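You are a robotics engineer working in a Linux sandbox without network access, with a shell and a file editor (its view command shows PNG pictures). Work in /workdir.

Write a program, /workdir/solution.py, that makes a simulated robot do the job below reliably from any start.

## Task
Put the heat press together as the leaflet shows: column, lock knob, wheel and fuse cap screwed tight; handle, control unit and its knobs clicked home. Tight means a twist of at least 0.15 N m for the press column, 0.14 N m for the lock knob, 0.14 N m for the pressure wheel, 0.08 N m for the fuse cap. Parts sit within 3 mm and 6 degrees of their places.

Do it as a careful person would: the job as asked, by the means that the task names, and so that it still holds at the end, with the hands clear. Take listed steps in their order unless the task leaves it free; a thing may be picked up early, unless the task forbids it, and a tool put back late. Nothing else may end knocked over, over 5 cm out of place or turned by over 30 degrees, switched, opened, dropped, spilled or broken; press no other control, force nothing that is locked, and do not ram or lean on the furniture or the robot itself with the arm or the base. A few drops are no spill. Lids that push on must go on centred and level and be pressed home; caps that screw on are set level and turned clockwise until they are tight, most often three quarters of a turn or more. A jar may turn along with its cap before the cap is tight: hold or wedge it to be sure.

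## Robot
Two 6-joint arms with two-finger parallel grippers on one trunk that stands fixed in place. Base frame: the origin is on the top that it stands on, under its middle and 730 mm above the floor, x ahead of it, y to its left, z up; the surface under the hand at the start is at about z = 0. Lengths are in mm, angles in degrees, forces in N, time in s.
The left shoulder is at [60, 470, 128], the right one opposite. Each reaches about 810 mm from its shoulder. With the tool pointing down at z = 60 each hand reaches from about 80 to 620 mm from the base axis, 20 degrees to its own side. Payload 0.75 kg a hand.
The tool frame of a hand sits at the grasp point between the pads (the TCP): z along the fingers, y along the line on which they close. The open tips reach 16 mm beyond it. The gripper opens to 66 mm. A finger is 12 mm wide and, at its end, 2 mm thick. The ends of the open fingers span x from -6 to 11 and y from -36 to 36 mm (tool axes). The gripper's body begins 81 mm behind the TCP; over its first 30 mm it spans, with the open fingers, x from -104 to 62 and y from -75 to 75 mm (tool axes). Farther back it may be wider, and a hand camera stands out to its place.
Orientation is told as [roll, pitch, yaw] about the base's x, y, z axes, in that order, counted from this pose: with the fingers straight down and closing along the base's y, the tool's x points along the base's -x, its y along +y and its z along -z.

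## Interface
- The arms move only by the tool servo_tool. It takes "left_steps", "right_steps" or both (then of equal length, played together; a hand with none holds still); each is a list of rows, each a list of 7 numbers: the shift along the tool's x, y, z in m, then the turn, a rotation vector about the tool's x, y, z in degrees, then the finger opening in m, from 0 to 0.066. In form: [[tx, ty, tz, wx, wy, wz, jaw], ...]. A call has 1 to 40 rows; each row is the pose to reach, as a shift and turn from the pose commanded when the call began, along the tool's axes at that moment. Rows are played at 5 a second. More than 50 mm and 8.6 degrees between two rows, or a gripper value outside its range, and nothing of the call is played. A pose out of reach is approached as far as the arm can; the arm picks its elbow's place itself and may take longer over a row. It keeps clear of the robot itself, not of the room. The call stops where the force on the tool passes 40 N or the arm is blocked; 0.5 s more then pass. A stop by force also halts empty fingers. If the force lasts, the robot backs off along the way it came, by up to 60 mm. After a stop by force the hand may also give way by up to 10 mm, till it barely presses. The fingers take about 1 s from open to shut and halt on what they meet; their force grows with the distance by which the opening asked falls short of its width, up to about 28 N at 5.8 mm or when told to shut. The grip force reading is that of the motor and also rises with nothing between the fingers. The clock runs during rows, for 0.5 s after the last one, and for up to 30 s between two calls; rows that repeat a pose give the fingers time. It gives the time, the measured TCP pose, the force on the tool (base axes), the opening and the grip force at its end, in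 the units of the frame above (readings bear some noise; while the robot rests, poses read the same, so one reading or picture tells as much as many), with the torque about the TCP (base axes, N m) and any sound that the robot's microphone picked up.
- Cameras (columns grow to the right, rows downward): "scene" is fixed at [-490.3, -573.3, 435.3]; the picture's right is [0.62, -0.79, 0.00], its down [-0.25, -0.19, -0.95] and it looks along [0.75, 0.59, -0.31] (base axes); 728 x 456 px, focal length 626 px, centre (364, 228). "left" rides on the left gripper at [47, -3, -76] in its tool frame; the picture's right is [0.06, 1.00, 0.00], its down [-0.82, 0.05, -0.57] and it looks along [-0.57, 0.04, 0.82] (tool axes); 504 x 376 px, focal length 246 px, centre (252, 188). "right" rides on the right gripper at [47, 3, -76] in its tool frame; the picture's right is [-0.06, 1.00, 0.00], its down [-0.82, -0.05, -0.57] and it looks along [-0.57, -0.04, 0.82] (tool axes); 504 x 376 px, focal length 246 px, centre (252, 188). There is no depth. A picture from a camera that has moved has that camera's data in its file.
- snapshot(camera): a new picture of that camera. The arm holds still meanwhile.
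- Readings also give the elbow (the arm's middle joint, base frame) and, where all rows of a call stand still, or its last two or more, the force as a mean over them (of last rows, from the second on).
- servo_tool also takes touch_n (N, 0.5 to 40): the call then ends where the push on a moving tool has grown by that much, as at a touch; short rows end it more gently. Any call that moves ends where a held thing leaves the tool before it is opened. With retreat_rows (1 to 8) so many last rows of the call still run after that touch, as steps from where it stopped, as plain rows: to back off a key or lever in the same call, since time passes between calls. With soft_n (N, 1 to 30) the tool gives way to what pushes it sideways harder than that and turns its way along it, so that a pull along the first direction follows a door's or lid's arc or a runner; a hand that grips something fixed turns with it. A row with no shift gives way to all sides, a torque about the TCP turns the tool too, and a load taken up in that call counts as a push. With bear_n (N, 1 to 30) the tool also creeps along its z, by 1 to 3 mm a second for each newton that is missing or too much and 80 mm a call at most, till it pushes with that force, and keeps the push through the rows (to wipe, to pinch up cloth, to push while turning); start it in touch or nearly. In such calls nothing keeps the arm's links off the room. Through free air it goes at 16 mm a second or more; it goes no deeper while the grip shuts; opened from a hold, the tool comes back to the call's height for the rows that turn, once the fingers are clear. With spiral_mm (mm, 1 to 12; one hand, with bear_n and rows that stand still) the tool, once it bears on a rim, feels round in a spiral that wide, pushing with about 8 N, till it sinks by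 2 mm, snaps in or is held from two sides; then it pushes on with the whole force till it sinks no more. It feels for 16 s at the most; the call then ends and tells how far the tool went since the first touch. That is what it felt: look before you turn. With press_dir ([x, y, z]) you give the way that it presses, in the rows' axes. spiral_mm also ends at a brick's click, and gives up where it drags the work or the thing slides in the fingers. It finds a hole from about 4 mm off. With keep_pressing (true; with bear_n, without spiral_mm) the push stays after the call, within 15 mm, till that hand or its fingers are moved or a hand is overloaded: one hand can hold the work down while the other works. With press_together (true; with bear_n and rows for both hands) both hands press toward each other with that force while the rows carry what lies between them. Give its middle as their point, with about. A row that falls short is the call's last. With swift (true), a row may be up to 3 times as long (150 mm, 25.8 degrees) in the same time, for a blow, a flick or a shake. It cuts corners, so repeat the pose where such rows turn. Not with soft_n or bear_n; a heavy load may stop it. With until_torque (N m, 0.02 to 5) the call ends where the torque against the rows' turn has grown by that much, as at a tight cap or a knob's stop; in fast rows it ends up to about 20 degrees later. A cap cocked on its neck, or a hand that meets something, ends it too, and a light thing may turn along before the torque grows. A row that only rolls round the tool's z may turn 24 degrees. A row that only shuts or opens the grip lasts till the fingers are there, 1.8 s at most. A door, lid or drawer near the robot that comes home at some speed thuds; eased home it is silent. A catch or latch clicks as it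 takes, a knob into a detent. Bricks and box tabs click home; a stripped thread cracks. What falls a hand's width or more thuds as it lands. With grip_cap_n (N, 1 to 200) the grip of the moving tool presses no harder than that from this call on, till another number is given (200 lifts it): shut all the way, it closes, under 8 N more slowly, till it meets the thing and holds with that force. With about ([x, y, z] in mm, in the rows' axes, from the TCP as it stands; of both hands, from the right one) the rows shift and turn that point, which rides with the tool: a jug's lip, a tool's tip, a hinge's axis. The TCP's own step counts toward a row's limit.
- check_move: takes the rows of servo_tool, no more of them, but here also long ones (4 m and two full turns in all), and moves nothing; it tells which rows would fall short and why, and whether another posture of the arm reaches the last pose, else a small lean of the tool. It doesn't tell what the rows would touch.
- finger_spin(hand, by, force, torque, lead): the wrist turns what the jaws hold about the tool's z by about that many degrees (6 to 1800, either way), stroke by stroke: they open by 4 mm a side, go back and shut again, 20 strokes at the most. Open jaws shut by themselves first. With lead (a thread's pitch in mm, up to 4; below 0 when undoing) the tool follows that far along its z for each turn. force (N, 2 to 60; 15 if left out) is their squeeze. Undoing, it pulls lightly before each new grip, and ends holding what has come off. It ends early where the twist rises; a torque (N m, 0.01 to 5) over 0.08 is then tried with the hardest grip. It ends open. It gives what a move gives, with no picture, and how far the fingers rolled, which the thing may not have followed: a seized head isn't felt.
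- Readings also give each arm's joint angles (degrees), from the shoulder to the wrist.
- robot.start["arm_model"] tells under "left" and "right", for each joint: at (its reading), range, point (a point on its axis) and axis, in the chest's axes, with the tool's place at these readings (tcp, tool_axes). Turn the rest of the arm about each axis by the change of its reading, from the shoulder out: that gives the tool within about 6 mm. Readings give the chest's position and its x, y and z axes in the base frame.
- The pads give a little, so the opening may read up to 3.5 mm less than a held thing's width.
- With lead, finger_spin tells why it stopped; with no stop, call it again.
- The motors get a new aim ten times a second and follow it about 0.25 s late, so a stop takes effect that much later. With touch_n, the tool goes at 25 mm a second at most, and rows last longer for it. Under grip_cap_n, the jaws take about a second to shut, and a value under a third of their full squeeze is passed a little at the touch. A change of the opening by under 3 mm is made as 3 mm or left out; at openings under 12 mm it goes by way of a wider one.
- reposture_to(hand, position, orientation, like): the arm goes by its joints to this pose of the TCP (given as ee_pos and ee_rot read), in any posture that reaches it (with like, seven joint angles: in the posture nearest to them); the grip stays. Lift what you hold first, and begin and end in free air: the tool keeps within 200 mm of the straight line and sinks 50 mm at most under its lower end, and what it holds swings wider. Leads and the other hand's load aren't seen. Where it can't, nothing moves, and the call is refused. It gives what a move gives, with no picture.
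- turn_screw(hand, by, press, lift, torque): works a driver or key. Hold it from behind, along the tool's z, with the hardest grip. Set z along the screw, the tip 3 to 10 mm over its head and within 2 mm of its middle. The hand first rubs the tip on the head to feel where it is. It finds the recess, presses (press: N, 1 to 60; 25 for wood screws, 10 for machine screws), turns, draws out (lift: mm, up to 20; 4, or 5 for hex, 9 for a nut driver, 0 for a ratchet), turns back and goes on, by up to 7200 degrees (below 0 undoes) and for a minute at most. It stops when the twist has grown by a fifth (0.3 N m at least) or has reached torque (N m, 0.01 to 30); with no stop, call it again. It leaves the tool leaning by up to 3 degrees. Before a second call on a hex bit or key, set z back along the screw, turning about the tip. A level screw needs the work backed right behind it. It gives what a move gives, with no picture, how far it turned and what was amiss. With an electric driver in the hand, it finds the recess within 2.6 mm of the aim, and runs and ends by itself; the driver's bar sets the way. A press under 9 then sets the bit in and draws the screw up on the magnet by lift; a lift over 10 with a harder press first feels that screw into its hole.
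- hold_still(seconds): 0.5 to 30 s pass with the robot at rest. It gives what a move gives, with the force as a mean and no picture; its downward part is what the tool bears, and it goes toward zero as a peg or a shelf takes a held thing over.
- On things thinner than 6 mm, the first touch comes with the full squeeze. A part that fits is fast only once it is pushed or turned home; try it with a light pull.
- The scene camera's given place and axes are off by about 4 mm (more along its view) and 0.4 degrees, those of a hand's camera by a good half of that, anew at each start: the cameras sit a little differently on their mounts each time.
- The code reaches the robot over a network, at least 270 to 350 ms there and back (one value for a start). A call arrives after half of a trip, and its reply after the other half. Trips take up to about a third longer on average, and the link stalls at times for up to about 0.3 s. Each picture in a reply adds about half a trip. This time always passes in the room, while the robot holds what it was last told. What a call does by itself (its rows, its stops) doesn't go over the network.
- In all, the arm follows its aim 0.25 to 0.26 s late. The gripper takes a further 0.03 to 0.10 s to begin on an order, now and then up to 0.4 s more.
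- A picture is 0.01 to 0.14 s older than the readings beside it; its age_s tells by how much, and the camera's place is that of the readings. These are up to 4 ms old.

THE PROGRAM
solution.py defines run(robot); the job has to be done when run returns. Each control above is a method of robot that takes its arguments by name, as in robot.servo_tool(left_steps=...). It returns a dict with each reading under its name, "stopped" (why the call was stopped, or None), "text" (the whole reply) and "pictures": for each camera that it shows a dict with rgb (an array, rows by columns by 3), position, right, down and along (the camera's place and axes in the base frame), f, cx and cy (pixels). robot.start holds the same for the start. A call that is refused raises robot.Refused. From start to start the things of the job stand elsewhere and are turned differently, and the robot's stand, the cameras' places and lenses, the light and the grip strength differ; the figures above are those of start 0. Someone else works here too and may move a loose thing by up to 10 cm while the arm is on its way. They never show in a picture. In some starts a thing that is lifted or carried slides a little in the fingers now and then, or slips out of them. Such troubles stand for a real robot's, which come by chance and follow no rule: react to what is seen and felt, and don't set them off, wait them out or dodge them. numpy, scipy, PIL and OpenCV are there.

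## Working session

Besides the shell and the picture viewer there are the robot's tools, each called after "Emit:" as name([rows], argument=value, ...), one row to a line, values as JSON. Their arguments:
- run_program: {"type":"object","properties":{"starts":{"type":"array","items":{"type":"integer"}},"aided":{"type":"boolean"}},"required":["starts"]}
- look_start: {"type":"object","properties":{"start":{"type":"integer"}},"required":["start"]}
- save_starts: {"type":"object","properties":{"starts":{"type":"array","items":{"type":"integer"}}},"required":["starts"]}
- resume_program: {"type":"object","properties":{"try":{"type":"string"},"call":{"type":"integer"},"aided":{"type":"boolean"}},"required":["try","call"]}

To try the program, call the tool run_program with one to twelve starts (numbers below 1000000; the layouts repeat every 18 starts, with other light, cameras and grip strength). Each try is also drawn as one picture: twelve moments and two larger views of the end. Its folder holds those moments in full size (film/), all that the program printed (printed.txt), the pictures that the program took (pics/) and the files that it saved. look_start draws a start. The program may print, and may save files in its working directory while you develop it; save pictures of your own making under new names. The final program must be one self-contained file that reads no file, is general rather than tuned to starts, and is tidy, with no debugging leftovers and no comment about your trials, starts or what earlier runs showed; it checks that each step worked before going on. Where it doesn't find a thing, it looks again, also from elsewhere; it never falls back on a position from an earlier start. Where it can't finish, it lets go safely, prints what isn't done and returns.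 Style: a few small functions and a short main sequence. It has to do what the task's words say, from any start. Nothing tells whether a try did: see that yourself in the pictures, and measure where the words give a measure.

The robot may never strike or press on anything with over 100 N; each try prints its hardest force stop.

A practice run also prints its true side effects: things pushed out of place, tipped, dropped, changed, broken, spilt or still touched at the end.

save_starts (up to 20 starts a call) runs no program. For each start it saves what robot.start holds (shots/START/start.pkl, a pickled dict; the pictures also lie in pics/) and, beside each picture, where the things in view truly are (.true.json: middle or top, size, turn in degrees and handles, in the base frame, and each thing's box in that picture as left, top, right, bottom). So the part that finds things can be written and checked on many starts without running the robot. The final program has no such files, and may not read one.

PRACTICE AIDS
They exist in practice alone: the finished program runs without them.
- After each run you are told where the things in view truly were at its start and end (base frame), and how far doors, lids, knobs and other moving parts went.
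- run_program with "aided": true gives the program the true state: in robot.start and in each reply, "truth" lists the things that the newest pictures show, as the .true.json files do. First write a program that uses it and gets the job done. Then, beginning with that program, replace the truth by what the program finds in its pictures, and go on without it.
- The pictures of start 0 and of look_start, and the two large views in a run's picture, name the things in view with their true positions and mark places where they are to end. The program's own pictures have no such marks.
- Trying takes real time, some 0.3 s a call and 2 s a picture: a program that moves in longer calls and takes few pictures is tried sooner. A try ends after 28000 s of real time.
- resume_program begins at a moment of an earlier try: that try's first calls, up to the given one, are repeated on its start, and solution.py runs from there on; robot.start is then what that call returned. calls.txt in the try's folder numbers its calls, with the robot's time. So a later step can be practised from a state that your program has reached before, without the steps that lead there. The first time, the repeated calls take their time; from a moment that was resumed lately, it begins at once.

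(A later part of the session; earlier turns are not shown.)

```bash
cd /workdir; cat src/d_fit.py src/e_hand.py
```

```text
# ---------------------------------------------------------------- fitting outlines to pictures

def channel_sum(values):
    return values[..., 0] + values[..., 1] + values[..., 2]


def tint(rgb):
    """Log brightness and two hues, which shade hardly changes."""
    rgb = np.asarray(rgb, np.float32)
    total = np.maximum(channel_sum(rgb), 0) + 40
    return np.stack([.35 * np.log(total), 2 * (rgb[..., 0] - rgb[..., 1]) / total,
                     2 * (rgb[..., 2] - rgb[..., 1]) / total], -1)


TINTS = tint(list(COLOURS.values()))


def white_balanced(rgb):
    """The picture with its greys made neutral and about as bright as the table."""
    pixels = rgb[::3, ::3].reshape(-1, 3).astype(float)
    low, high = pixels.min(1), pixels.max(1)
    greys = pixels[(low > 70) & (high < 250) & (low > .68 * high)]
    if len(greys) < 50:
        return rgb.astype(np.float32)
    cast = np.median(greys / greys.mean(1, keepdims=True), 0)
    return (rgb / cast / np.clip(np.percentile(greys, 60) / 195, .75, 1.2)).astype(np.float32)


class View:
    """A hand camera's picture with the posture in which it was taken."""

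    def __init__(self, hand, picture, q):
        self.hand, self.q, self.opening = hand, q, hand.width
        self.image = white_balanced(picture["rgb"])
        self.focal, self.centre = picture["f"], np.array([picture["cx"], picture["cy"]]) - .5
        self.hidden = self.finger_mask()

    @property
    def tool(self):
        return self.hand.frames(self.q)[-1]

    @property
    def camera(self):
        return self.tool @ self.hand.mount

    def pixels(self, points):
        return self.centre + self.focal * points[..., :2] / np.maximum(points[..., 2:], 1)

    def rays(self, pixels):
        return unit(np.c_[(pixels - self.centre) / self.focal, np.ones(len(pixels))])

    def shows(self, pixels):
        size = np.array(self.hidden.shape[::-1])
        u, v = np.clip(pixels.round(), 0, size - 1).astype(int).T
        return (pixels > 3).all(1) & (pixels < size - 4).all(1) & (self.hidden[v, u] == 0)

    def finger_mask(self):
        blade = [(-.3, 0, 14.3), (9.7, 0, 14.3), (9.7, 1.5, 14.3), (20.5, 26, -40),
                 (-26, 7, -58), (-26, 60, -58), (20, 40, -55)]
        knuckle = [(19, 12, -29), (21, 17, -33), (22, 30, -33), (22, 50, -35), (10, 8, -55),
                   (20, 50, -55)]
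        mask = np.zeros(self.image.shape[:2], np.uint8)
        for corners, side in product((blade, knuckle), (1, -1)):
            corners = np.add(corners, (0, self.opening / 2, 0)) * (1, side, 1)
            outline = self.pixels(apply(inverse(self.hand.mount), corners))
            cv2.fillConvexPoly(mask, cv2.convexHull(outline.round().astype(np.int32)), 1)
        return cv2.dilate(mask, np.ones((7, 7), np.uint8))


def cast_rays(scene, rays):
    """Distance and colour of what each ray meets first; the scene is in the camera's frame."""
    depth, colour = np.full(len(rays), np.inf), np.zeros(len(rays), int)
    for shape, frame in scene:
        eye, along = inverse(frame)[:3, 3], rays @ frame[:3, :3]
        for solid in shape:
            offset = solid.centre - eye
            near = np.flatnonzero(offset @ offset - (along @ offset) ** 2 < solid.radius ** 2)
            slope = along[near] @ solid.normals.T + 1e-12
            cut = (solid.offsets - solid.normals @ eye) / slope
            entry = np.where(slope < 0, cut, -np.inf).max(1)
            hit = (entry < np.where(slope > 0, cut, np.inf).min(1)) & (entry > 0) \
                & (entry < depth[near])
            depth[near[hit]], colour[near[hit]] = entry[hit], list(COLOURS).index(solid.colour)
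    return depth, colour


@dataclass
class Outline:
    """Points on a shape's visible edges, their normals in the picture and the step in tint there."""
    points: np.ndarray
    pixels: np.ndarray
    normals: np.ndarray
    steps: np.ndarray
    border: np.ndarray


def visible_outline(view, shape, frame, others, gap=3):
    edges = np.vstack([solid.edges for solid in shape])
    to_eye = inverse(frame)[:3, 3] - (edges[:, :3] + edges[:, 3:6]) / 2
    first, second = ((edges[:, k:k + 3] * to_eye).sum(1) > 0 for k in (6, 9))
    drawn = (first != second) | (first & second & (edges[:, 12] > 0))
    span = edges[:, 3:6] - edges[:, :3]
    length = norm(np.cross(span, to_eye), axis=1) / (to_eye ** 2).sum(1) * view.focal / gap * drawn
    ends = np.cumsum(length)
    marks = np.arange(.5, ends[-1])
    edge = np.searchsorted(ends, marks)
    points = edges[edge, 3:6] - ((ends[edge] - marks) / length[edge])[:, None] * span[edge]
    seen = apply(frame, points)
    keep = (seen[:, 2] > 15) & view.shows(view.pixels(seen))
    points, seen, edge = points[keep], seen[keep], edge[keep]
    pixels = view.pixels(seen)
    normals = unit(view.pixels(apply(frame, points + 1e-3 * span[edge])) - pixels)[:, ::-1] * (1, -1)
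    rays = view.rays(np.vstack([pixels, pixels - .7 * normals, pixels + .7 * normals]))
    depth, colour = (a.reshape(3, -1) for a in cast_rays([(shape, frame), *others], rays))
    keep = depth[0] > norm(seen, axis=1) - .6
    return Outline(points[keep], pixels[keep], normals[keep],
                   (TINTS[colour[2]] - TINTS[colour[1]])[keep], (colour[1] != colour[2])[keep])


def edge_scores(outline, change):
    """From 0 to 1, how well changes of tint (points x places x 3) match the outline's edges."""
    size = norm(outline.steps, axis=1)[:, None]
    coloured = (change * outline.steps[:, None]).sum(2) / (size ** 2 + 1e-6)
    plain = np.where(outline.border, .7, .35)[:, None] * np.tanh(norm(change, axis=2) / .08)
    return np.where(size > .15, np.tanh(2.5 * np.maximum(coloured, 0)), plain)


def sample(image, pixels):
    return cv2.remap(image, pixels.astype(np.float32), None, cv2.INTER_LINEAR,
                     borderMode=cv2.BORDER_REPLICATE)


def best_slide(view, outline, reach):
    """The shift in the picture that lays the outline best on the edges there."""
    stride = max(reach / 16, 1)
    steps = np.arange(-reach, reach + .1, stride)
    slides = np.stack(np.meshgrid(steps, steps), -1).reshape(-1, 2)
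    tints = tint(cv2.GaussianBlur(view.image, (0, 0), .7))
    places, across = outline.pixels[:, None] + slides, outline.normals[:, None] * (.7 + .6 * stride)
    scores = edge_scores(outline, sample(tints, places + across) - sample(tints, places - across))
    scores = np.where(sample(view.hidden, places) > 0, .2, scores).mean(0)
    return slides[np.argmax(scores * (1 - .15 * (slides ** 2).sum(1) / reach ** 2))]


def nearest_edges(view, outline, reach):
    """For each outline point the best edge across it: its distance in pixels and its score."""
    steps = np.arange(-reach - 1.5, reach + 1.6, .5)
    places = outline.pixels[:, None] + outline.normals[:, None] * steps[:, None]
    along = outline.normals[:, None, ::-1] * (1, -1)
    profile = sum(sample(view.image, places + k * along) for k in (-1, 0, 1)) / 3
    profile = cv2.GaussianBlur(profile, (5, 1), 1)
    contrast, tints = norm(profile[:, 4:] - profile[:, :-4], axis=2), tint(profile)
    before, here, after = contrast[:, :-2], contrast[:, 1:-1], contrast[:, 2:]
    scores = edge_scores(outline, tints[:, 6:] - tints[:, :-6])
    scores *= (here >= before) & (here > after) & (sample(view.hidden, places)[:, 3:-3] == 0)
    peaks = steps[3:-3] + .25 * (before - after) / np.minimum(before - 2 * here + after, -1e-6)
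    best = np.arange(len(scores)), np.argmax(scores * np.exp(-.4 * (steps[3:-3] / reach) ** 2), 1)
    return np.clip(peaks[best], -reach - 1, reach + 1), scores[best]


def pixel_jacobian(view, frame, points, directions):
    """How far the points move in the picture along the directions with a twist of the frame."""
    seen = apply(frame, points)
    slope = np.c_[directions, -(directions * seen[:, :2]).sum(1) / seen[:, 2]]
    slope = (slope * view.focal / seen[:, 2:]) @ frame[:3, :3]
    return np.c_[slope, np.cross(points, slope) * RAD]


@dataclass
class Fit:
    """A fitted pose, what the picture tells about its twist, and the share of edges found."""
    pose: np.ndarray
    information: np.ndarray
    quality: float = 0.
    count: int = 0

    @property
    def good(self):
        return self.quality > .5 and self.count > 14


def fit(view, shape, guess, covariance, others=()):
    """Moves a shape from the guess, as far as the covariance allows, onto the picture's edges."""
    to_camera = inverse(view.camera)
    others = [(other, to_camera @ frame) for other, frame in others]
    start, prior, twist = to_camera @ guess, np.linalg.inv(covariance), np.zeros(6)
    for reach in (None, 8, 5, 3, 2, 1.5):
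        frame = start @ from_twist(twist)
        outline = visible_outline(view, shape, frame, others)
        if len(outline.points) < 8:
            return Fit(guess, np.zeros((6, 6)))
        jacobian = pixel_jacobian(view, frame, outline.points, outline.normals)
        doubt = 1.5 + 2.5 * np.sqrt(((jacobian @ covariance) * jacobian).sum(1).mean())
        if reach is None:
            slide = best_slide(view, outline, min(doubt, 45))
            gaps, scores, reach = outline.normals @ slide, np.ones(len(jacobian)), 100
        else:
            reach = min(reach, np.ceil(doubt))
            gaps, scores = nearest_edges(view, outline, reach)
        step = np.zeros(6)
        for scale in np.maximum(reach * np.array([.6, .4, .25, .2]), .45):
            weights = scores ** 2 / (1 + ((gaps - jacobian @ step) / scale) ** 2) / min(scale, 1) / 2
            information = jacobian.T @ (jacobian * weights[:, None])
            step = np.linalg.solve(information + prior, jacobian.T @ (weights * gaps) - prior @ twist)
        twist = to_twist(from_twist(twist) @ from_twist(step))
    found = ((np.abs(gaps - jacobian @ step) < 1) & (scores > .25))[outline.border]
    return Fit(guess @ from_twist(twist), information, found.sum() / (len(found) + 1), len(found))


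# ---------------------------------------------------------------- the hands

PAD_POINT = np.array([4., 0., 9.])      # where the fingers hold a part, in the tool's frame
# An arm's errors: six joint offsets, then the twists of its shoulder and of its camera's mount.
ERROR_SIGMAS = np.array([.6, .6, .6, 3, 2, 3, 4, 4, 3, .6, .6, .3, 1.6, 1.6, 2.2, .2, .2, .2])
DRIFT_SIGMAS = np.r_[np.zeros(6), .4, .4, .15, np.zeros(9)]     # from one posture to the next
# By how much friction keeps each joint behind its command.
JOINT_LAG = np.array([.15, .4, .2, .18, .3, .25])
JOINT_GIVE = np.array([1.33, .216, .252, 5.4, 1.55, 5.5])       # degrees for a N m


class Trouble(Exception):
    """A step did not go as planned."""


def picture_pose(picture):
    u, _, v = np.linalg.svd(np.column_stack([picture[k] for k in ("right", "down", "along")]))
    return pose(picture["position"], u @ v)


class Hand:
    """One arm, steered by its joints. Poses that it takes and gives are true ones, not readings."""

    def __init__(self, robot, side):
        self.robot, self.side, self.jaw, self.command = robot, side, 66., None
        self.errors, self.heard = np.zeros(18), ""
        self.other = self.load = self.grasp = self.source = None
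        self.given_mount = inverse(read_pose(robot.start, side)) \
            @ picture_pose(robot.start["pictures"][side])
        self.read(robot.start)

    @property
    def mount(self):
        return self.given_mount @ from_twist(self.errors[12:])

    @property
    def footing(self):
        return pose(SHOULDER[self.side]) @ from_twist(self.errors[6:12]) @ pose(-SHOULDER[self.side])

    @property
    def tool(self):
        return self.frames(self.q)[-1]

    def frames(self, q):
        return self.footing @ joint_frames(self.side, q + self.errors[:6])

    def posture(self, tool):
        return joint_angles(self.side, inverse(self.footing) @ tool) - self.errors[:6]

    def error_jacobian(self, q, frame):
        """The twist of a frame that rides on the camera, for a unit of each of the arm's errors."""
        frames, sign, zero = self.frames(q), SIGN[self.side], np.zeros((3, 3))
        camera = frames[-1] @ self.mount
        joints = [sign * frames[k, :3, 2] if k in (0, 3, 5) else frames[k, :3, 1] for k in range(6)]
        axes = np.vstack([joints, zero, np.eye(3), zero, camera[:3, :3].T])
        pivots = np.vstack([frames[:6, :3, 3], [frames[0, :3, 3]] * 6, [camera[:3, 3]] * 6])
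        slides = np.vstack([zero, zero, np.eye(3), zero, camera[:3, :3].T, zero])
        slides += np.cross(axes, frame[:3, 3] - pivots) * RAD
        return np.c_[slides @ frame[:3, :3], axes @ frame[:3, :3]].T

    def read(self, reply):
        self.q = joint_angles(self.side, read_pose(reply, self.side))
        self.width = reply[self.side + "_width"]
        self.force = np.array(reply[self.side + "_wrist_force"])
        self.torque = np.array(reply[self.side + "_torque"])
        self.heard += reply["text"]

    def look(self):
        picture = self.robot.snapshot(camera=self.side)["pictures"][self.side]
        self.q = joint_angles(self.side, picture_pose(picture) @ inverse(self.given_mount))
        return View(self, picture, self.q)

    def levers(self, q, point):
        """How far a point of the tool moves for a degree of each joint."""
        frame = pose(apply(self.frames(q)[-1], point))
        return self.error_jacobian(q, frame)[:3, :6].T

    def give(self, q, point):
        """How far the joints give under a newton that pulls a point of the tool down."""
        return -JOINT_GIVE * self.levers(q, point)[:, 2] / RAD / 1000

    def aim(self, q, motion):
        """The command under which the joints come to rest at q, moving in the given directions."""
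        upper, fore = np.sin((q[1] + UPPER_ARM_BEND) * RAD), np.sin((q[1] + q[2]) * RAD)
        sag = np.array([0, 1.1 * upper + .65 * fore, .42 * fore, 0, 0, 0])
        if self.load:
            sag += self.load.weight * self.give(q, PAD_POINT)
        return q - sag + (JOINT_LAG + .5 * np.abs(sag)) * np.sign(motion)

    def take_command(self):
        """Makes the commanded pose known by commanding the present one anew."""
        self.command = self.aim(self.q, 0)
        tool = joint_frames(self.side, self.command)[-1]
        angles = Rotation.from_matrix((tool @ TOOL_DOWN)[:3, :3]).as_euler("xyz", degrees=True)
        self.read(self.robot.reposture_to(hand=self.side, position=tool[:3, 3].tolist(),
                                          orientation=angles.tolist()))

    def play(self, commands, **options):
        """Plays joint commands, split into rows that are short enough. Tells why it stopped."""
        if self.command is None:
            self.take_command()
        rows = [self.command]
        for command in commands:
            rows += self.between(rows[-1], command, 48) or [command]
        for first in range(1, len(rows), 40):
            back = inverse(joint_frames(self.side, self.command)[-1])
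            twists = [to_twist(back @ joint_frames(self.side, q)[-1]) for q in rows[first:first + 40]]
            steps = [np.r_[t[:3] / 1000, t[3:], self.jaw / 1000].tolist() for t in twists]
            reply = self.robot.servo_tool(**{self.side + "_steps": steps}, **options)
            self.read(reply)
            if reply["stopped"] or "out of reach" in reply["text"]:
                self.other.command = None       # a stop resets the commands of both arms
                self.take_command()
                return reply["stopped"] or "out of reach"
            self.command = rows[first + len(steps) - 1]
        played(self, rows)  #D
        return None

    def follow(self, postures, rest=3, bear=0.):
        """Moves through the postures, taking up each joint's friction and bearing down by some N."""
        path = np.array([self.q, *postures])
        motions = np.diff(path, axis=0) * (np.ptp(path, axis=0) > .03)
        commands = [self.aim(q, motion) + bear * self.give(q, PAD_POINT)
                    for q, motion in zip(path, [motions[0], *motions])]
        return self.play(commands + commands[-1:] * rest)

    def line(self, tool, pace=10.):
        """Moves the tool in a straight line, by pace mm a row."""
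        start = self.tool
        twist = to_twist(inverse(start) @ tool)
        count = int(max(norm(twist[:3]) / pace, norm(twist[3:]) / 7)) + 1
        return self.follow([self.posture(start @ from_twist(twist * k / count))
                            for k in range(1, count + 1)])

    def between(self, start, goal, pace=42.):
        """Postures a row apart that turn all joints evenly from the start to the goal."""
        frames = [joint_frames(self.side, q)[-1] for q in np.linspace(start, goal, 5)]
        steps = 4 * np.array([to_twist(inverse(a) @ b) for a, b in zip(frames, frames[1:])])
        degrees = pace / (2.2 if np.array_equal(start[:5], goal[:5]) else 5.8)
        count = max(norm(steps[:, :3], axis=1).max() / pace, norm(steps[:, 3:], axis=1).max() / degrees)
        return list(np.linspace(start, goal, int(np.ceil(count)) + 1)[1:])

    def lowered(self, q, depth):
        """The posture in which the shoulder alone has taken the tool down by so much."""
        return q - np.eye(6)[1] * depth / self.levers(q, PAD_POINT)[1, 2]

    def dip(self, depth):
        """Lowers the tool by the shoulder alone, with 10 N at most; the other joints stay as they are."""
        goal, most = self.lowered(self.q, depth), 10 * self.give(self.q, PAD_POINT)[1]
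        self.follow(np.linspace(self.q, goal, 3 + int(abs(depth) / 2))[1:], rest=2)
        for _ in range(3):
            short = (goal - self.q)[1] * np.sign(depth)
            more = min(short, most - (self.command - self.aim(self.q, depth))[1] * np.sign(depth))
            if more > .12:
                self.play([self.command + np.eye(6)[1] * more * np.sign(depth)] * 3)

    def settle(self, target, point, tolerance):
        """Nudges the wrist till a dip would bring a point of the tool down on the target."""
        for _ in range(8):
            levers = self.levers(self.q, point)
            slant = (np.eye(3) - np.outer(UP, levers[1] / levers[1, 2]))[:, :2]
            levers, miss = levers @ slant, (apply(self.tool, point) - target) @ slant
            settling(miss, _, tolerance)  #D
            if norm(miss) < tolerance:
                return
            if norm(miss) > 3:
                self.line(shift(*-miss) @ self.tool)
                continue
            eager = levers * np.array([.002, 0, .002, 1, 1, 0])[:, None]
            motion = eager @ np.linalg.solve(levers.T @ eager + .01 * np.eye(2), -miss)
            motion *= np.abs(motion) * norm(levers, axis=1) > .15
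            goal = self.q + motion
            if self.play([self.aim(goal, motion)] * 4 + [self.aim(goal, 0)]):
                return

    def hover(self, tool, height, point, tolerance):
        """Goes to where a dip by about the height will bring the tool to this pose."""
        above = self.frames(self.lowered(self.posture(tool), -height))[-1]
        miss = apply(above, point) - apply(self.tool, point)
        if max(norm(miss[:2]) / 3, abs(miss[2]) / 3, norm(rotation_vector(inverse(above) @ self.tool))) > 1:
            self.line(above, pace=5)
        if (sunk := (above - self.tool)[2, 3]) > 3:
            self.dip(-sunk)
        self.settle(apply(tool, point), point, tolerance)

    def push(self, point):
        """Presses a point of the tool down, harder and harder, till it snaps or has sunk 5 mm."""
        start, give, sunk = self.q, self.give(self.q, point), 0
        for force in range(4, 34, 4):
            if "snap" in self.heard or sunk > 5:
                break
            goal = self.aim(start, give.round(3)) + force * give
            stopped = self.play([*np.linspace(self.command, goal, 4)[1:], goal, goal])
            sunk = (self.frames(start)[-1] - self.tool)[2, 3]
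            P("   push", force, self.force, (self.tool - self.frames(start)[-1])[:3, 3], self.q - start, force * give)  #D
            if stopped:
                break
        self.play(np.linspace(self.command, self.aim(self.q, 0), 5)[1:])
        return sunk

    def set_jaw(self, opening, **options):
        self.jaw = float(np.clip(opening, 0, 66))
        self.play([self.aim(self.q, 0)] * 5, **options)
```

```bash
cd /workdir; cat src/f_scene.py src/g_plan.py
```

```text
# ---------------------------------------------------------------- where things are

SIGHT_SIGMAS = (.25, .25, .4, .2, .2, .15)


class Scene:
    """The parts' poses and the arms' errors, kept together in one Kalman filter."""

    def __init__(self, robot):
        self.hands = left, right = [Hand(robot, side) for side in SIGN]
        left.other, right.other = right, left
        self.poses, self.fixtures, self.fitted = {}, [(ROOM, np.eye(4))], [BASE]
        self.in_stand = {part for part in PARTS if part.stand}
        self.slots = {hand: 18 * k + np.arange(18) for k, hand in enumerate(self.hands)}
        self.slots.update({part: 36 + 6 * k + np.arange(6) for k, part in enumerate(PARTS)})
        self.covariance = np.diag(np.r_[ERROR_SIGMAS, ERROR_SIGMAS, np.zeros(6 * len(PARTS))] ** 2)

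    def shape(self, part):
        return part.shape + list(part.stand) * (part in self.in_stand)

    def placed(self, but=None):
        return self.fixtures + [(self.shape(part), frame)
                                for part, frame in self.poses.items() if part is not but]

    def loosen(self, thing, covariance):
        self.covariance[np.ix_(self.slots[thing], self.slots[thing])] += covariance

    def put(self, part, frame, sigmas):
        """Takes a part to be at a pose, whatever was known of it before."""
        self.poses[part] = frame
        self.covariance[self.slots[part]] = self.covariance[:, self.slots[part]] = 0
        self.loosen(part, spread(sigmas, frame))

    def shake(self, parts, pivot, sigmas):
        """Allows for the parts having slid and turned about the pivot as one."""
        effect = np.zeros((len(self.covariance), 3))
        for part in parts:
            frame = self.poses[part]
            moves = np.vstack([np.eye(6)[:2], np.r_[np.cross(UP, frame[:3, 3] - pivot) * RAD, UP]])
            effect[self.slots[part]] = (moves @ np.kron(np.eye(2), frame[:3, :3])).T * sigmas
        self.covariance += effect @ effect.T

    def disturb(self):
        """After a touch the press may have slid on the table, and its arm swung on the column."""
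        self.shake(self.fitted, self.poses[BASE][:3, 3], (1.5, 1.5, .7))
        if ARM in self.fitted:
            swinging = [part for part in (HEAD, SPRING, ARM, WHEEL, ROD, GRIP) if part in self.fitted]
            self.shake(swinging, self.poses[COLUMN][:3, 3], (.2, .2, 3))
            self.shake([HEAD], self.poses[HEAD][:3, 3], (.3, .3, 3))

    def seat(self, part):
        """Where a part belongs, going by where the parts that carry it are now."""
        frame = self.poses[part.carrier] @ part.seat
        place, along = frame[:3, 3], frame[:3, 0]
        if part is ARM:
            column, post = (apply(self.poses[each], each.top - 15 * UP) for each in (COLUMN, HEAD))
            place, along = np.r_[(column + post)[:2] / 2, place[2]], column - post
        return pose(place) @ turn(z=heading(along))

    def miss(self, part):
        """The twist from a part's seat to where it is."""
        frame = inverse(self.seat(part)) @ self.poses[part]
        spin = turn(z=-heading(frame[:3, 0])) if part.turns > 4 else \
            max(part.spins, key=lambda spin: np.trace(frame @ spin))
        return to_twist(frame @ spin)

    def correct(self, jacobian, doubt, guess, result):
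        """Spreads what a fit found over all that is estimated."""
        gain = np.linalg.solve(doubt, jacobian @ self.covariance).T
        step = gain @ to_twist(inverse(guess) @ result.pose)
        left = np.linalg.inv(np.linalg.inv(doubt) + result.information)
        self.covariance -= gain @ (doubt - left) @ gain.T
        self.covariance = (self.covariance + self.covariance.T) / 2
        for hand in self.hands:
            hand.errors = hand.errors + step[self.slots[hand]]
        for part, frame in self.poses.items():
            self.poses[part] = frame @ from_twist(step[self.slots[part]])

    def sight_fingers(self, view):
        """Fixes the camera's place on the gripper from where the picture shows the fingertips."""
        hand, tool = view.hand, view.tool
        view.hidden[:] = 1
        view.hidden[90:240, 70:-70] = 0
        jacobian = np.zeros((6, len(self.covariance)))
        jacobian[:, self.slots[hand][12:]] = -hand.error_jacobian(view.q, tool)[:, 12:]
        doubt = jacobian @ self.covariance @ jacobian.T + spread((.3, .3, .4, .2, .2, .2))
        result = fit(view, [finger(side, view.opening) for side in (1, -1)], tool, doubt)
        if result.quality > .6:
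            self.correct(jacobian, doubt, tool, result)
        view.hidden = view.finger_mask()
        return result.quality > .6

    def sight(self, view, part, learn=True):
        """Looks for a part near where it should be and, if it is there, learns from that."""
        hand, guess = view.hand, self.poses[part]
        jacobian = np.zeros((6, len(self.covariance)))
        jacobian[:, self.slots[part]] = np.eye(6)
        jacobian[:, self.slots[hand]] = -hand.error_jacobian(view.q, guess)
        eye = (inverse(guess) @ view.camera)[:3, 3]
        depth = np.r_[eye * norm(eye) * .6 / (view.focal * part.size[0]), 0, 0, 0]
        doubt = jacobian @ self.covariance @ jacobian.T + spread(SIGHT_SIGMAS) + np.outer(depth, depth)
        others = self.placed(but=part)
        if hand.load:
            others.append((hand.load.shape, view.tool @ hand.grasp))
        result = fit(view, self.shape(part), guess, doubt, others)
        if result.good and learn:
            self.correct(jacobian, doubt, guess, result)
        if learn: seen(self, view, part, guess, result)  #D
        return result


# ---------------------------------------------------------------- keeping clear

BLOCKED = 1000.
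GRAZING = 150.
# What it costs to come within so many cells of a thing and so many mm below its top.
MARGINS, DEPTHS, MARGIN_COSTS = (0, 0, 1, 3, 7), np.c_[[13, 0, 0, 0, 0]], np.array([BLOCKED, GRAZING, 30, 5, 1.5])
PARKED = {side: shift(300, at[1], 260) @ TOOL_DOWN for side, at in SHOULDER.items()}


class Relief:
    """How high things stand on each cell of 2 mm, and within a few margins round it."""

    def __init__(self, scene, but=None):
        self.heights = np.zeros((900, 550), np.float32)
        hulls = [apply(frame, solid.corners) for shape, frame in scene.placed(but) for solid in shape]
        for hull in sorted(hulls, key=lambda hull: hull[:, 2].max()):
            cv2.fillConvexPoly(self.heights, cv2.convexHull(self.cells(hull)), hull[:, 2].max())
        self.layers = np.array([
            cv2.dilate(self.heights, cv2.getStructuringElement(cv2.MORPH_ELLIPSE, (2 * k + 1,) * 2))
            for k in MARGINS])

    @staticmethod
    def cells(points):
        return np.clip((points[:, :2] + (200, 900)) / 2, 0, (549, 899)).round().astype(np.int32)

    def under(self, points):
        x, y = self.cells(points).T
        return self.heights[y, x]

    def cost(self, points):
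        """Nothing for points in the open, BLOCKED and more if any is deep in a thing."""
        x, y = self.cells(points).T
        inside = (self.layers[:, y, x] > points[:, 2] + DEPTHS).sum(1)
        return MARGIN_COSTS @ ((inside > 0) + inside / 20)


def lattice(xs, ys, zs):
    return np.array(list(product(xs, ys, zs)), float)


GRIPPER_BODY = np.vstack([
    lattice(np.linspace(-32, 32, 7), np.linspace(-78, 78, 16), (-76, -95, -112)),
    lattice(np.linspace(-110, -40, 8), np.linspace(-28, 28, 6), (-74, -100, -140)),
    lattice(np.linspace(36, 70, 4), np.linspace(-22, 22, 5), (-62, -85, -105)),
    lattice((-38, 0, 38), (-38, 0, 38), (-130, -160, -190, -220))])


def hand_points(opening):
    """Points all over the hand, in the tool's frame."""
    x, y, z = lattice(np.linspace(0, 1, 5), (0, .5, 1), (0, .08, .17, .3, .45, .6, .8, 1)).T
    blade = np.c_[-3 - 23 * z + x * (14 + 38 * z), opening / 2 + 7 * z + y * (2 + 28 * z), 15 - 78 * z]
    return np.vstack([blade, blade * (1, -1, 1), GRIPPER_BODY])


def swing(scene, hand, tool):
    """Swings the hand to a pose, with the arm raised on the way as far as things call for."""
    relief, goal, points = Relief(scene), hand.posture(tool), hand_points(max(hand.width, hand.jaw))
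    if not within_range(goal):
        raise Trouble(f"the {hand.side} hand cannot get there")
    if hand.load:
        points = np.vstack([points, apply(hand.grasp, hand.load.corners)])

    def route(first, second):
        stops = [hand.q, hand.q - first * np.eye(6)[1], goal - second * np.eye(6)[1], goal]
        return list(zip(stops, stops[1:]))

    def risk(lifts):
        swept = [apply(hand.frames(q)[-1], points) for leg in route(*lifts) for q in hand.between(*leg, 15)]
        return sum(relief.cost(each) + .05 * relief.cost(each - 15 * UP) for each in swept)

    best = np.inf, (0, 0)
    for lifts in sorted(product((0, 4, 9, 16, 26, 38), repeat=2), key=sum):
        if 2 * sum(lifts) < best[0]:
            best = min(best, (risk(lifts) + 2 * sum(lifts), lifts))
    if best[0] > 300: P("   travel risk", best)  #D
    scene.loosen(hand, np.diag(DRIFT_SIGMAS ** 2))
    if hand.follow([q for leg in route(*best[1]) for q in hand.between(*leg)] or [goal]):
        raise Trouble(f"the {hand.side} hand was stopped on its way")


def park(scene, hand):
    if norm((hand.tool - PARKED[hand.side])[:3, 3]) > 50:
        swing(scene, hand, PARKED[hand.side])


def travel(scene, hand, tool):
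    """Takes one hand to a pose, once the other is out of its way."""
    park(scene, hand.other)
    swing(scene, hand, tool)


# ---------------------------------------------------------------- choosing grasps and views

DETOUR_COST = 70.
SIGHT_LINE = rotation((0, -17, 0))[:, 2]


@dataclass(order=True)
class Plan:
    """A hand, a part's pose in its tool frame, and the part's poses where it is taken and left."""
    cost: float
    hand: Hand = field(compare=False)
    grasp: np.ndarray = field(compare=False)
    source: np.ndarray = field(compare=False)
    goal: np.ndarray = field(compare=False, default=None)


def grasp_of(hold, lean, side=0):
    """A part's pose in the frame of a tool that grips it so high up and leans from its axis."""
    return inverse(shift(z=hold) @ turn(z=side) @ turn(y=-lean) @ TOOL_DOWN @ pose(-PAD_POINT))


def grasps(part, leans):
    sides = (0, 90) if part is HEAD else (0, 180) if part.turns == 1 else (0,)
    return [grasp_of(part.hold + 2 * abs(np.sin(lean * RAD)), lean, side)
            for side, lean in product(sides, leans)]


def headroom(part, frame):
    """How far the hand must rise from its grip to be clear of a part."""
    return apply(frame, part.corners)[:, 2].max() - apply(frame, part.hold * UP)[2] + 25


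def stance_cost(hand, relief, tool, points, rise):
    """How awkward it is for the hand to come down to a pose from so far above it."""
    if tool[2, 2] > .1 or abs(tool[2, 1]) > .45 or not comfortable(low := hand.posture(tool)):
        return np.inf
    high = hand.posture(shift(z=rise) @ tool)
    if not comfortable(high) or np.abs(high - low).max() > 60:
        return np.inf
    return (relief.cost(apply(tool, points)) + angle_between(tool[:3, 2], -UP) / 2
            + 100 * abs(tool[2, 1]) + abs(low[3]) / 8 + abs(low[5]) / 30 + max(55 - high[2], 0) / 2)


def stances(scene, relief, part, frame, rise=0):
    """For each hand and grasp, the best way round to handle a part at this pose."""
    points, rise = hand_points(part.opening), max(rise, headroom(part, frame))
    return [min(Plan(stance_cost(hand, relief, frame @ spin @ inverse(grasp), points, rise),
                     hand, grasp, frame @ spin) for spin in part.spins)
            for hand in scene.hands for grasp in grasps(part, range(-80, 81, 10))]


def link(takes, leaves, care):
    """The best move between two poses, from their stances; care weighs the second one."""
    return min(Plan(take.cost + care * leave.cost, take.hand, take.grasp, take.source, leave.source)
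               for take, leave in zip(takes, leaves))


def resting_places(relief, part):
    """Free level places for a part, those first that are nearest to both arms."""
    footprint = lattice(*(np.linspace(-reach, reach, int(reach)) for reach in part.size[:2] / 2 + 12), [0])
    spots = sorted(lattice(range(100, 480, 15), range(-270, 271, 15), [0]),
                   key=lambda spot: max(norm(spot - at) for at in SHOULDER.values()))
    for yaw in range(0, 360 // part.turns, 30):
        taken = []
        for spot in spots:
            if len(taken) < 4 and all(norm(spot - other) > 70 for other in taken):
                ground = relief.under(apply(pose(spot) @ turn(z=yaw), footprint))
                if np.ptp(ground) < 1 and ground[0] < 15:
                    taken.append(spot)
                    yield pose(spot + ground[0] * UP) @ turn(z=yaw)


def plan_move(scene, part):
    """The next move of a part, and whether that ends at its seat rather than at a change of grip."""
    relief = Relief(scene, but=part)
    takes = stances(scene, relief, part, scene.poses[part])
    fits = stances(scene, relief, part, shift(z=part.rest) @ scene.seat(part), part.entry - part.rest + 18)
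    best = direct = link(takes, fits, 2)
    if direct.cost > DETOUR_COST + 40:
        for place in resting_places(relief, part):
            rests = stances(scene, relief, part, place)
            detour = link(takes, rests, 1)
            detour.cost += link(rests, fits, 2).cost + DETOUR_COST
            best = min(best, detour)
    if best.cost > BLOCKED:
        raise Trouble(f"neither hand can take the {part.name} to its place")
    return best, best is direct


def plan_strokes(scene, part):
    """The hand, grasp and run of headings that allow the longest clockwise stroke on a part."""
    plans, relief, points = [], Relief(scene, but=part), hand_points(part.opening)
    axis = pose(scene.seat(part)[:3, 3])
    for hand, grasp in product(scene.hands, grasps(part, range(0, 50, 10))):
        headings = heading(axis[:3, 3] - SHOULDER[hand.side]) + np.arange(161, -162, -7)
        for free, run in groupby(headings, lambda angle: GRAZING > stance_cost(
                hand, relief, axis @ turn(z=angle) @ inverse(grasp), points, headroom(part, axis))):
            run = list(run)
            plans.append((free * len(run) / (20 + angle_between(grasp[:3, 2], -UP)), hand, grasp, run))
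    merit, *plan = max(plans, key=lambda plan: plan[0])
    if not merit:
        raise Trouble(f"neither hand can turn the {part.name}")
    return plan


def facing(hand, target, distance, lean, spin, roll=0):
    """The tool's pose in which its camera has the target in view, in front of the fingers."""
    return (pose(target) @ turn(z=heading(target - SHOULDER[hand.side])) @ turn(y=-lean) @ turn(x=roll)
            @ turn(z=spin) @ TOOL_DOWN @ pose(-hand.mount[:3, 3] - distance * SIGHT_LINE))


def viewpoints(scene, target, distance):
    """Stances from which a hand's camera sees the target from different sides, the handiest first."""
    plans, relief, points = [], Relief(scene), hand_points(66)
    for hand, lean, spin in product(scene.hands, (0, 20, 40, 55), range(-150, 151, 30)):
        tool = facing(hand, target, distance, lean, spin)
        cost = stance_cost(hand, relief, tool, points, 0) + relief.cost(apply(tool, points) - 15 * UP)
        plans.append(Plan(cost + np.abs(hand.posture(tool) - hand.q).sum() / 12, hand, None, tool))
    used = []
    for plan in sorted(plans):
        along = plan.source[:3, :3] @ SIGHT_LINE
        if plan.cost < GRAZING + 30 and all(angle_between(along, other) > 20 for other in used):
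            used.append(along)
            yield plan.hand, plan.source
```

```bash
cd /workdir; cat src/h_work.py src/j_main.py
```

```text
# ---------------------------------------------------------------- taking and leaving parts

def sight_load(scene, hand, view):
    """Measures how the held part sits in the fingers, where it may have slid or swung."""
    part, others = hand.load, scene.placed()

    def attempt(swing_angle, sigmas):
        grasp = pose(PAD_POINT) @ turn(y=swing_angle) @ pose(-PAD_POINT) @ hand.grasp
        lever = np.array([to_twist(inverse(grasp) @ pose(PAD_POINT) @ from_twist(step)
                                   @ pose(-PAD_POINT) @ grasp) for step in np.eye(6)]).T
        return fit(view, part.shape, view.tool @ grasp, lever @ spread(sigmas) @ lever.T, others)

    if abs(hand.width - part.width) > 4:
        raise Trouble(f"the {part.name} is not between the fingers")
    result = attempt(0, (.2, .5, .15, .7, 1.5, .5))
    slid = max((attempt(angle, (3, .5, 3, 1, 4, 1)) for angle in (0, -12, 12)[:3 - 2 * result.good]),
               key=lambda each: each.quality)
    if min(slid.count, result.count) > 14 and slid.quality > result.quality + .12 + 4 / slid.count:
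        P("   SLID", result.quality, slid.quality)  #D
        result = slid
    seen(scene, view, part, view.tool @ hand.grasp, result, "load")  #D
    if result.good:
        hand.grasp = inverse(view.tool) @ result.pose


def take_hold(scene, part, plan):
    """Closes the fingers on a part, after a last look at where it is."""
    hand, to_tool = plan.hand, inverse(scene.poses[part]) @ plan.source @ inverse(plan.grasp)
    hand.jaw = part.opening
    travel(scene, hand, shift(z=headroom(part, plan.source)) @ scene.poses[part] @ to_tool)
    if not scene.sight(hand.look(), part).good:
        raise Trouble(f"the {part.name} is not where it was")
    tool = scene.poses[part] @ to_tool
    hand.hover(shift(z=headroom(part, plan.source) - 14) @ tool, 0, PAD_POINT, 1.2)
    if hand.line(shift(z=3) @ tool, pace=3) or (hand.tool - tool)[2, 3] > 8:
        raise Trouble(f"the fingers do not get down round the {part.name}")
    hand.settle(apply(tool, PAD_POINT), PAD_POINT, .8)
    hand.dip((hand.tool - tool)[2, 3])
    scene.sight(hand.look(), part)
    P("   at grasp", to_twist(inverse(scene.poses[part] @ to_tool) @ hand.tool))  #D
    hand.set_jaw(0, grip_cap_n=part.squeeze)
    P("   width", hand.width)  #D
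    if abs(hand.width - part.width) > 4:
        raise Trouble(f"the fingers missed the {part.name}")
    return inverse(hand.tool) @ scene.poses[part] @ to_tool @ plan.grasp


def pick(scene, part, plan):
    hand = plan.hand
    hand.grasp, hand.load = take_hold(scene, part, plan), part
    if part in scene.in_stand:
        scene.fixtures.append((part.stand, scene.poses[part]))
        scene.in_stand.remove(part)
    hand.source = hand.tool @ hand.grasp
    del scene.poses[part]
    sight_load(scene, hand, hand.look())
    hand.line(shift(z=30) @ hand.tool, pace=8)
    sight_load(scene, hand, hand.look())


def lower(hand, goal, start):
    """Lowers the load to a pose from a height above it, and tells how far above it stuck."""
    def height():
        return (hand.tool @ hand.grasp - goal)[2, 3]

    hand.hover(shift(z=start) @ goal @ inverse(hand.grasp), 6, hand.grasp[:3, 3], .35)
    wanted, slack = max(start - 6, -4), 3
    hand.dip(height() - wanted)
    while height() < wanted + slack and wanted > -4:
        wanted, slack = max(wanted - 8, -4), 5
        hand.line(shift(z=wanted) @ goal @ inverse(hand.grasp), pace=3)
    return height()


def insert(scene, hand, goal):
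    """Puts the load on its carrier, feeling round the sighted place till it goes down."""
    part, start = hand.load, hand.load.entry - hand.load.rest
    from_seat = inverse(scene.seat(part)) @ goal
    travel(scene, hand, shift(z=start + 18) @ goal @ inverse(hand.grasp))
    for attempt in range(20):
        view = hand.look()
        sight_load(scene, hand, view)
        for guide in (BASE, COLUMN, HEAD) if part is ARM else dict.fromkeys((BASE, part.carrier)):
            scene.sight(view, guide)
        aside = pose(rotation(137.5 * attempt * UP)[0] * .55 * attempt ** .5)
        start = lower(hand, aside @ scene.seat(part) @ from_seat, start)
        P("   peck", attempt, "stuck at %.1f" % start, (hand.tool @ hand.grasp - scene.seat(part))[:3, 3], hand.force)  #D
        if start < 2:
            return
        hand.dip(-6)
    raise Trouble(f"the {part.name} does not go into its place")


def set_down(scene, hand, goal):
    travel(scene, hand, shift(z=25) @ goal @ inverse(hand.grasp))
    sight_load(scene, hand, hand.look())
    lower(hand, goal, 0)


def let_go(scene, hand, part):
    """Opens the fingers and takes them up clear of the part."""
    if hand.load:
        scene.put(part, hand.tool @ hand.grasp, (1, 1, 1.5, 1, 1, .1 if part.turns > 4 else 1))
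    hand.load = None
    hand.set_jaw(part.opening)
    hand.line(shift(z=headroom(part, scene.poses[part])) @ hand.tool, pace=15)


# ---------------------------------------------------------------- fastening

def press_home(scene, part):
    """Presses on top of a part with the closed fingertips till it clicks or goes no deeper."""
    relief, points = Relief(scene, but=part), hand_points(0)
    top = pose(apply(scene.poses[part], (20, 0, 47) if part is UNIT else part.top))
    tip = np.array([6., 0., 15.])
    tools = [top @ turn(z=angle) @ turn(y=-lean) @ TOOL_DOWN @ pose(-tip)
             for angle, lean in product(range(0, 360, 15), range(0, 50, 10))]
    plan = min(Plan(stance_cost(hand, relief, tool, points, 25), hand, None, tool)
               for hand, tool in product(scene.hands, tools))
    hand, tool = plan.hand, plan.source
    hand.jaw, hand.heard = 0, ""
    travel(scene, hand, shift(z=25) @ tool)
    for _ in range(6):
        hand.hover(tool, 6, tip, .6)
        hand.dip((hand.tool - tool)[2, 3] + 4)
        sunk = hand.push(tip)
        if "snap" in hand.heard or sunk < 5:
            break
        tool = shift(z=(hand.tool - tool)[2, 3]) @ tool
    scene.poses[part][2, 3] = scene.seat(part)[2, 3]
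    hand.line(shift(z=25) @ hand.tool)
    return "snap" in hand.heard


def resistance(twists):
    """The last twists that were read, less the wrist's own friction."""
    return np.array(twists[-4:]) - np.clip(np.median(twists), .03, .08)


def screw_tight(scene, part):
    """Turns a part clockwise, stroke by stroke, till the fingers slip on it."""
    hand, grasp, headings = plan_strokes(scene, part)
    P("   strokes", hand.side, angle_between(grasp[:3, 2], -UP).round(), len(headings) * 7)  #D

    def tool(angle):
        return pose(scene.poses[part][:3, 3]) @ turn(z=angle) @ inverse(grasp)

    def turn_to(angles, bear):
        hand.follow([hand.posture(tool(angle)) for angle in angles], rest=1, bear=bear)

    hand.jaw, twists = part.opening, [0.]
    travel(scene, hand, shift(z=headroom(part, scene.poses[part])) @ tool(headings[0]))
    hand.hover(tool(headings[0]), 8, PAD_POINT, .8)
    for _ in range(int((part.rest / part.pitch + 3) * 360 / np.ptp(headings)) + 1):
        hand.settle(apply(tool(headings[0]), PAD_POINT), PAD_POINT, .6)
        if abs(above := (hand.tool - tool(headings[0]))[2, 3]) > 1:
            hand.dip(above)
        hand.set_jaw(0, grip_cap_n=part.squeeze)
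        if abs(hand.width - part.width) > 4:
            raise Trouble(f"the fingers missed the {part.name}")
        ahead = headings[1:]
        while ahead:
            count = 1 if resistance(twists)[-2:].max() > .09 else 6
            angles, ahead = ahead[:count], ahead[count:]
            scene.poses[part][2, 3] -= np.clip(scene.miss(part)[2], 0, part.pitch * 7 * len(angles) / 360)
            turn_to(angles, 3)
            twists.append(-hand.torque @ hand.tool[:3, 2])
            twisting(hand, not ahead)  #D
            if (resistance(twists) > .09).sum() > 2 and resistance(twists).max() > part.twist + .02:
                twisting(hand, True)  #D
                return let_go(scene, hand, part)
        hand.set_jaw(part.opening)
        turn_to(headings[-2::-1], 0)
    raise Trouble(f"the {part.name} does not get tight")


def square_head(scene):
    """Swings the arm and the head back over the platen, by the wheel, as often as they are off."""
    for _ in range(4):
        inspect(scene, HEAD, ARM, WHEEL, BASE)
        miss = scene.miss(HEAD)
        P("   head miss", miss)  #D
        if norm(miss[:2]) < 1.5 and abs(miss[5]) < 2.5:
            return
        plan = min(stances(scene, Relief(scene, but=WHEEL), WHEEL, scene.poses[WHEEL]))
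        hand, seat = plan.hand, scene.seat(HEAD)
        if plan.cost > BLOCKED:
            break
        take_hold(scene, WHEEL, plan)
        tool = seat @ turn(z=-miss[5]) @ shift(*-miss[:2]) @ inverse(seat) @ hand.tool
        hand.line(tool, pace=1.5)
        hand.settle(apply(tool, PAD_POINT), PAD_POINT, .5)
        let_go(scene, hand, WHEEL)
        scene.disturb()
    raise Trouble("the heater head does not come square over the platen")


# ---------------------------------------------------------------- the job

def bring(scene, part):
    """Takes a part to its seat, changing hands or grip on the way if need be. Tells if it clicked."""
    for _ in range(4):
        find(scene, part)
        plan, final = plan_move(scene, part)
        hand = plan.hand
        P("#####", part.name, hand.side, "cost %.0f lean %.0f" % (plan.cost, angle_between(plan.grasp[:3, 2], -UP)), final or plan.goal[:3, 3])  #D
        pick(scene, part, plan)
        hand.heard = ""
        (insert if final else set_down)(scene, hand, plan.goal)
        if final and part.pressed:
            hand.push(hand.grasp[:3, 3])
        let_go(scene, hand, part)
        if final:
            return "snap" in hand.heard.split("pop")[-1]
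    raise Trouble(f"no grip brings the {part.name} to its place")


def check_seated(scene, part, height):
    """Looks whether a part is in its place, or no more than so high above it."""
    scene.disturb()
    scene.loosen(part, spread((.1, .1, 1.5, .1, .1, .1)))
    there = inspect(scene, part, *dict.fromkeys((part.carrier, BASE)))
    miss = scene.miss(part)
    P("   seated?", there, miss, tstr(_robot[0], part.name), tmiss(part))  #D
    if not there or norm(miss[:2]) > 3.5 or miss[2] > height + 2.5 or norm(miss[3:]) > 6:
        scene.fitted.remove(part)
        raise Trouble(f"the {part.name} does not sit in its place")
    middle, along = apply(scene.poses[part], part.top / 2), scene.poses[part][:3, 0]
    scene.put(part, pose(middle - part.top / 2) @ turn(z=heading(along)), (.6, .6, .5, .2, .2, .5))


def install(scene, part):
    clicked = False
    if part not in scene.fitted:
        clicked = bring(scene, part)
        scene.fitted.append(part)
        check_seated(scene, part, part.rest)
    if part.pressed and not clicked:
        if not press_home(scene, part) and part is not FUSE:
            raise Trouble(f"the {part.name} does not click home")
        check_seated(scene, part, 0)
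    if part.twist:
        screw_tight(scene, part)
        check_seated(scene, part, 0)
    if part in (LOCK, GRIP):
        square_head(scene)


def back_off(scene):
    """Puts down what is held, and takes the hands up and away."""
    for hand in scene.hands:
        if hand.load and abs(hand.width - hand.load.width) > 4:
            hand.load = None
        if not hand.load:
            hand.set_jaw(hand.width + 10)
        if within_range(hand.posture(shift(z=40) @ hand.tool)):
            hand.line(shift(z=40) @ hand.tool)
        if part := hand.load:
            set_down(scene, hand, hand.source)
            let_go(scene, hand, part)
        park(scene, hand)


def persist(scene, step, *arguments):
    """Tries a step up to four times."""
    for tries_left in (3, 2, 1, 0):
        try:
            return step(scene, *arguments)
        except Trouble as trouble:
            P("!!!!! TROUBLE", _robot[0].n, trouble)  #D
            back_off(scene)
            if not tries_left:
                raise
```

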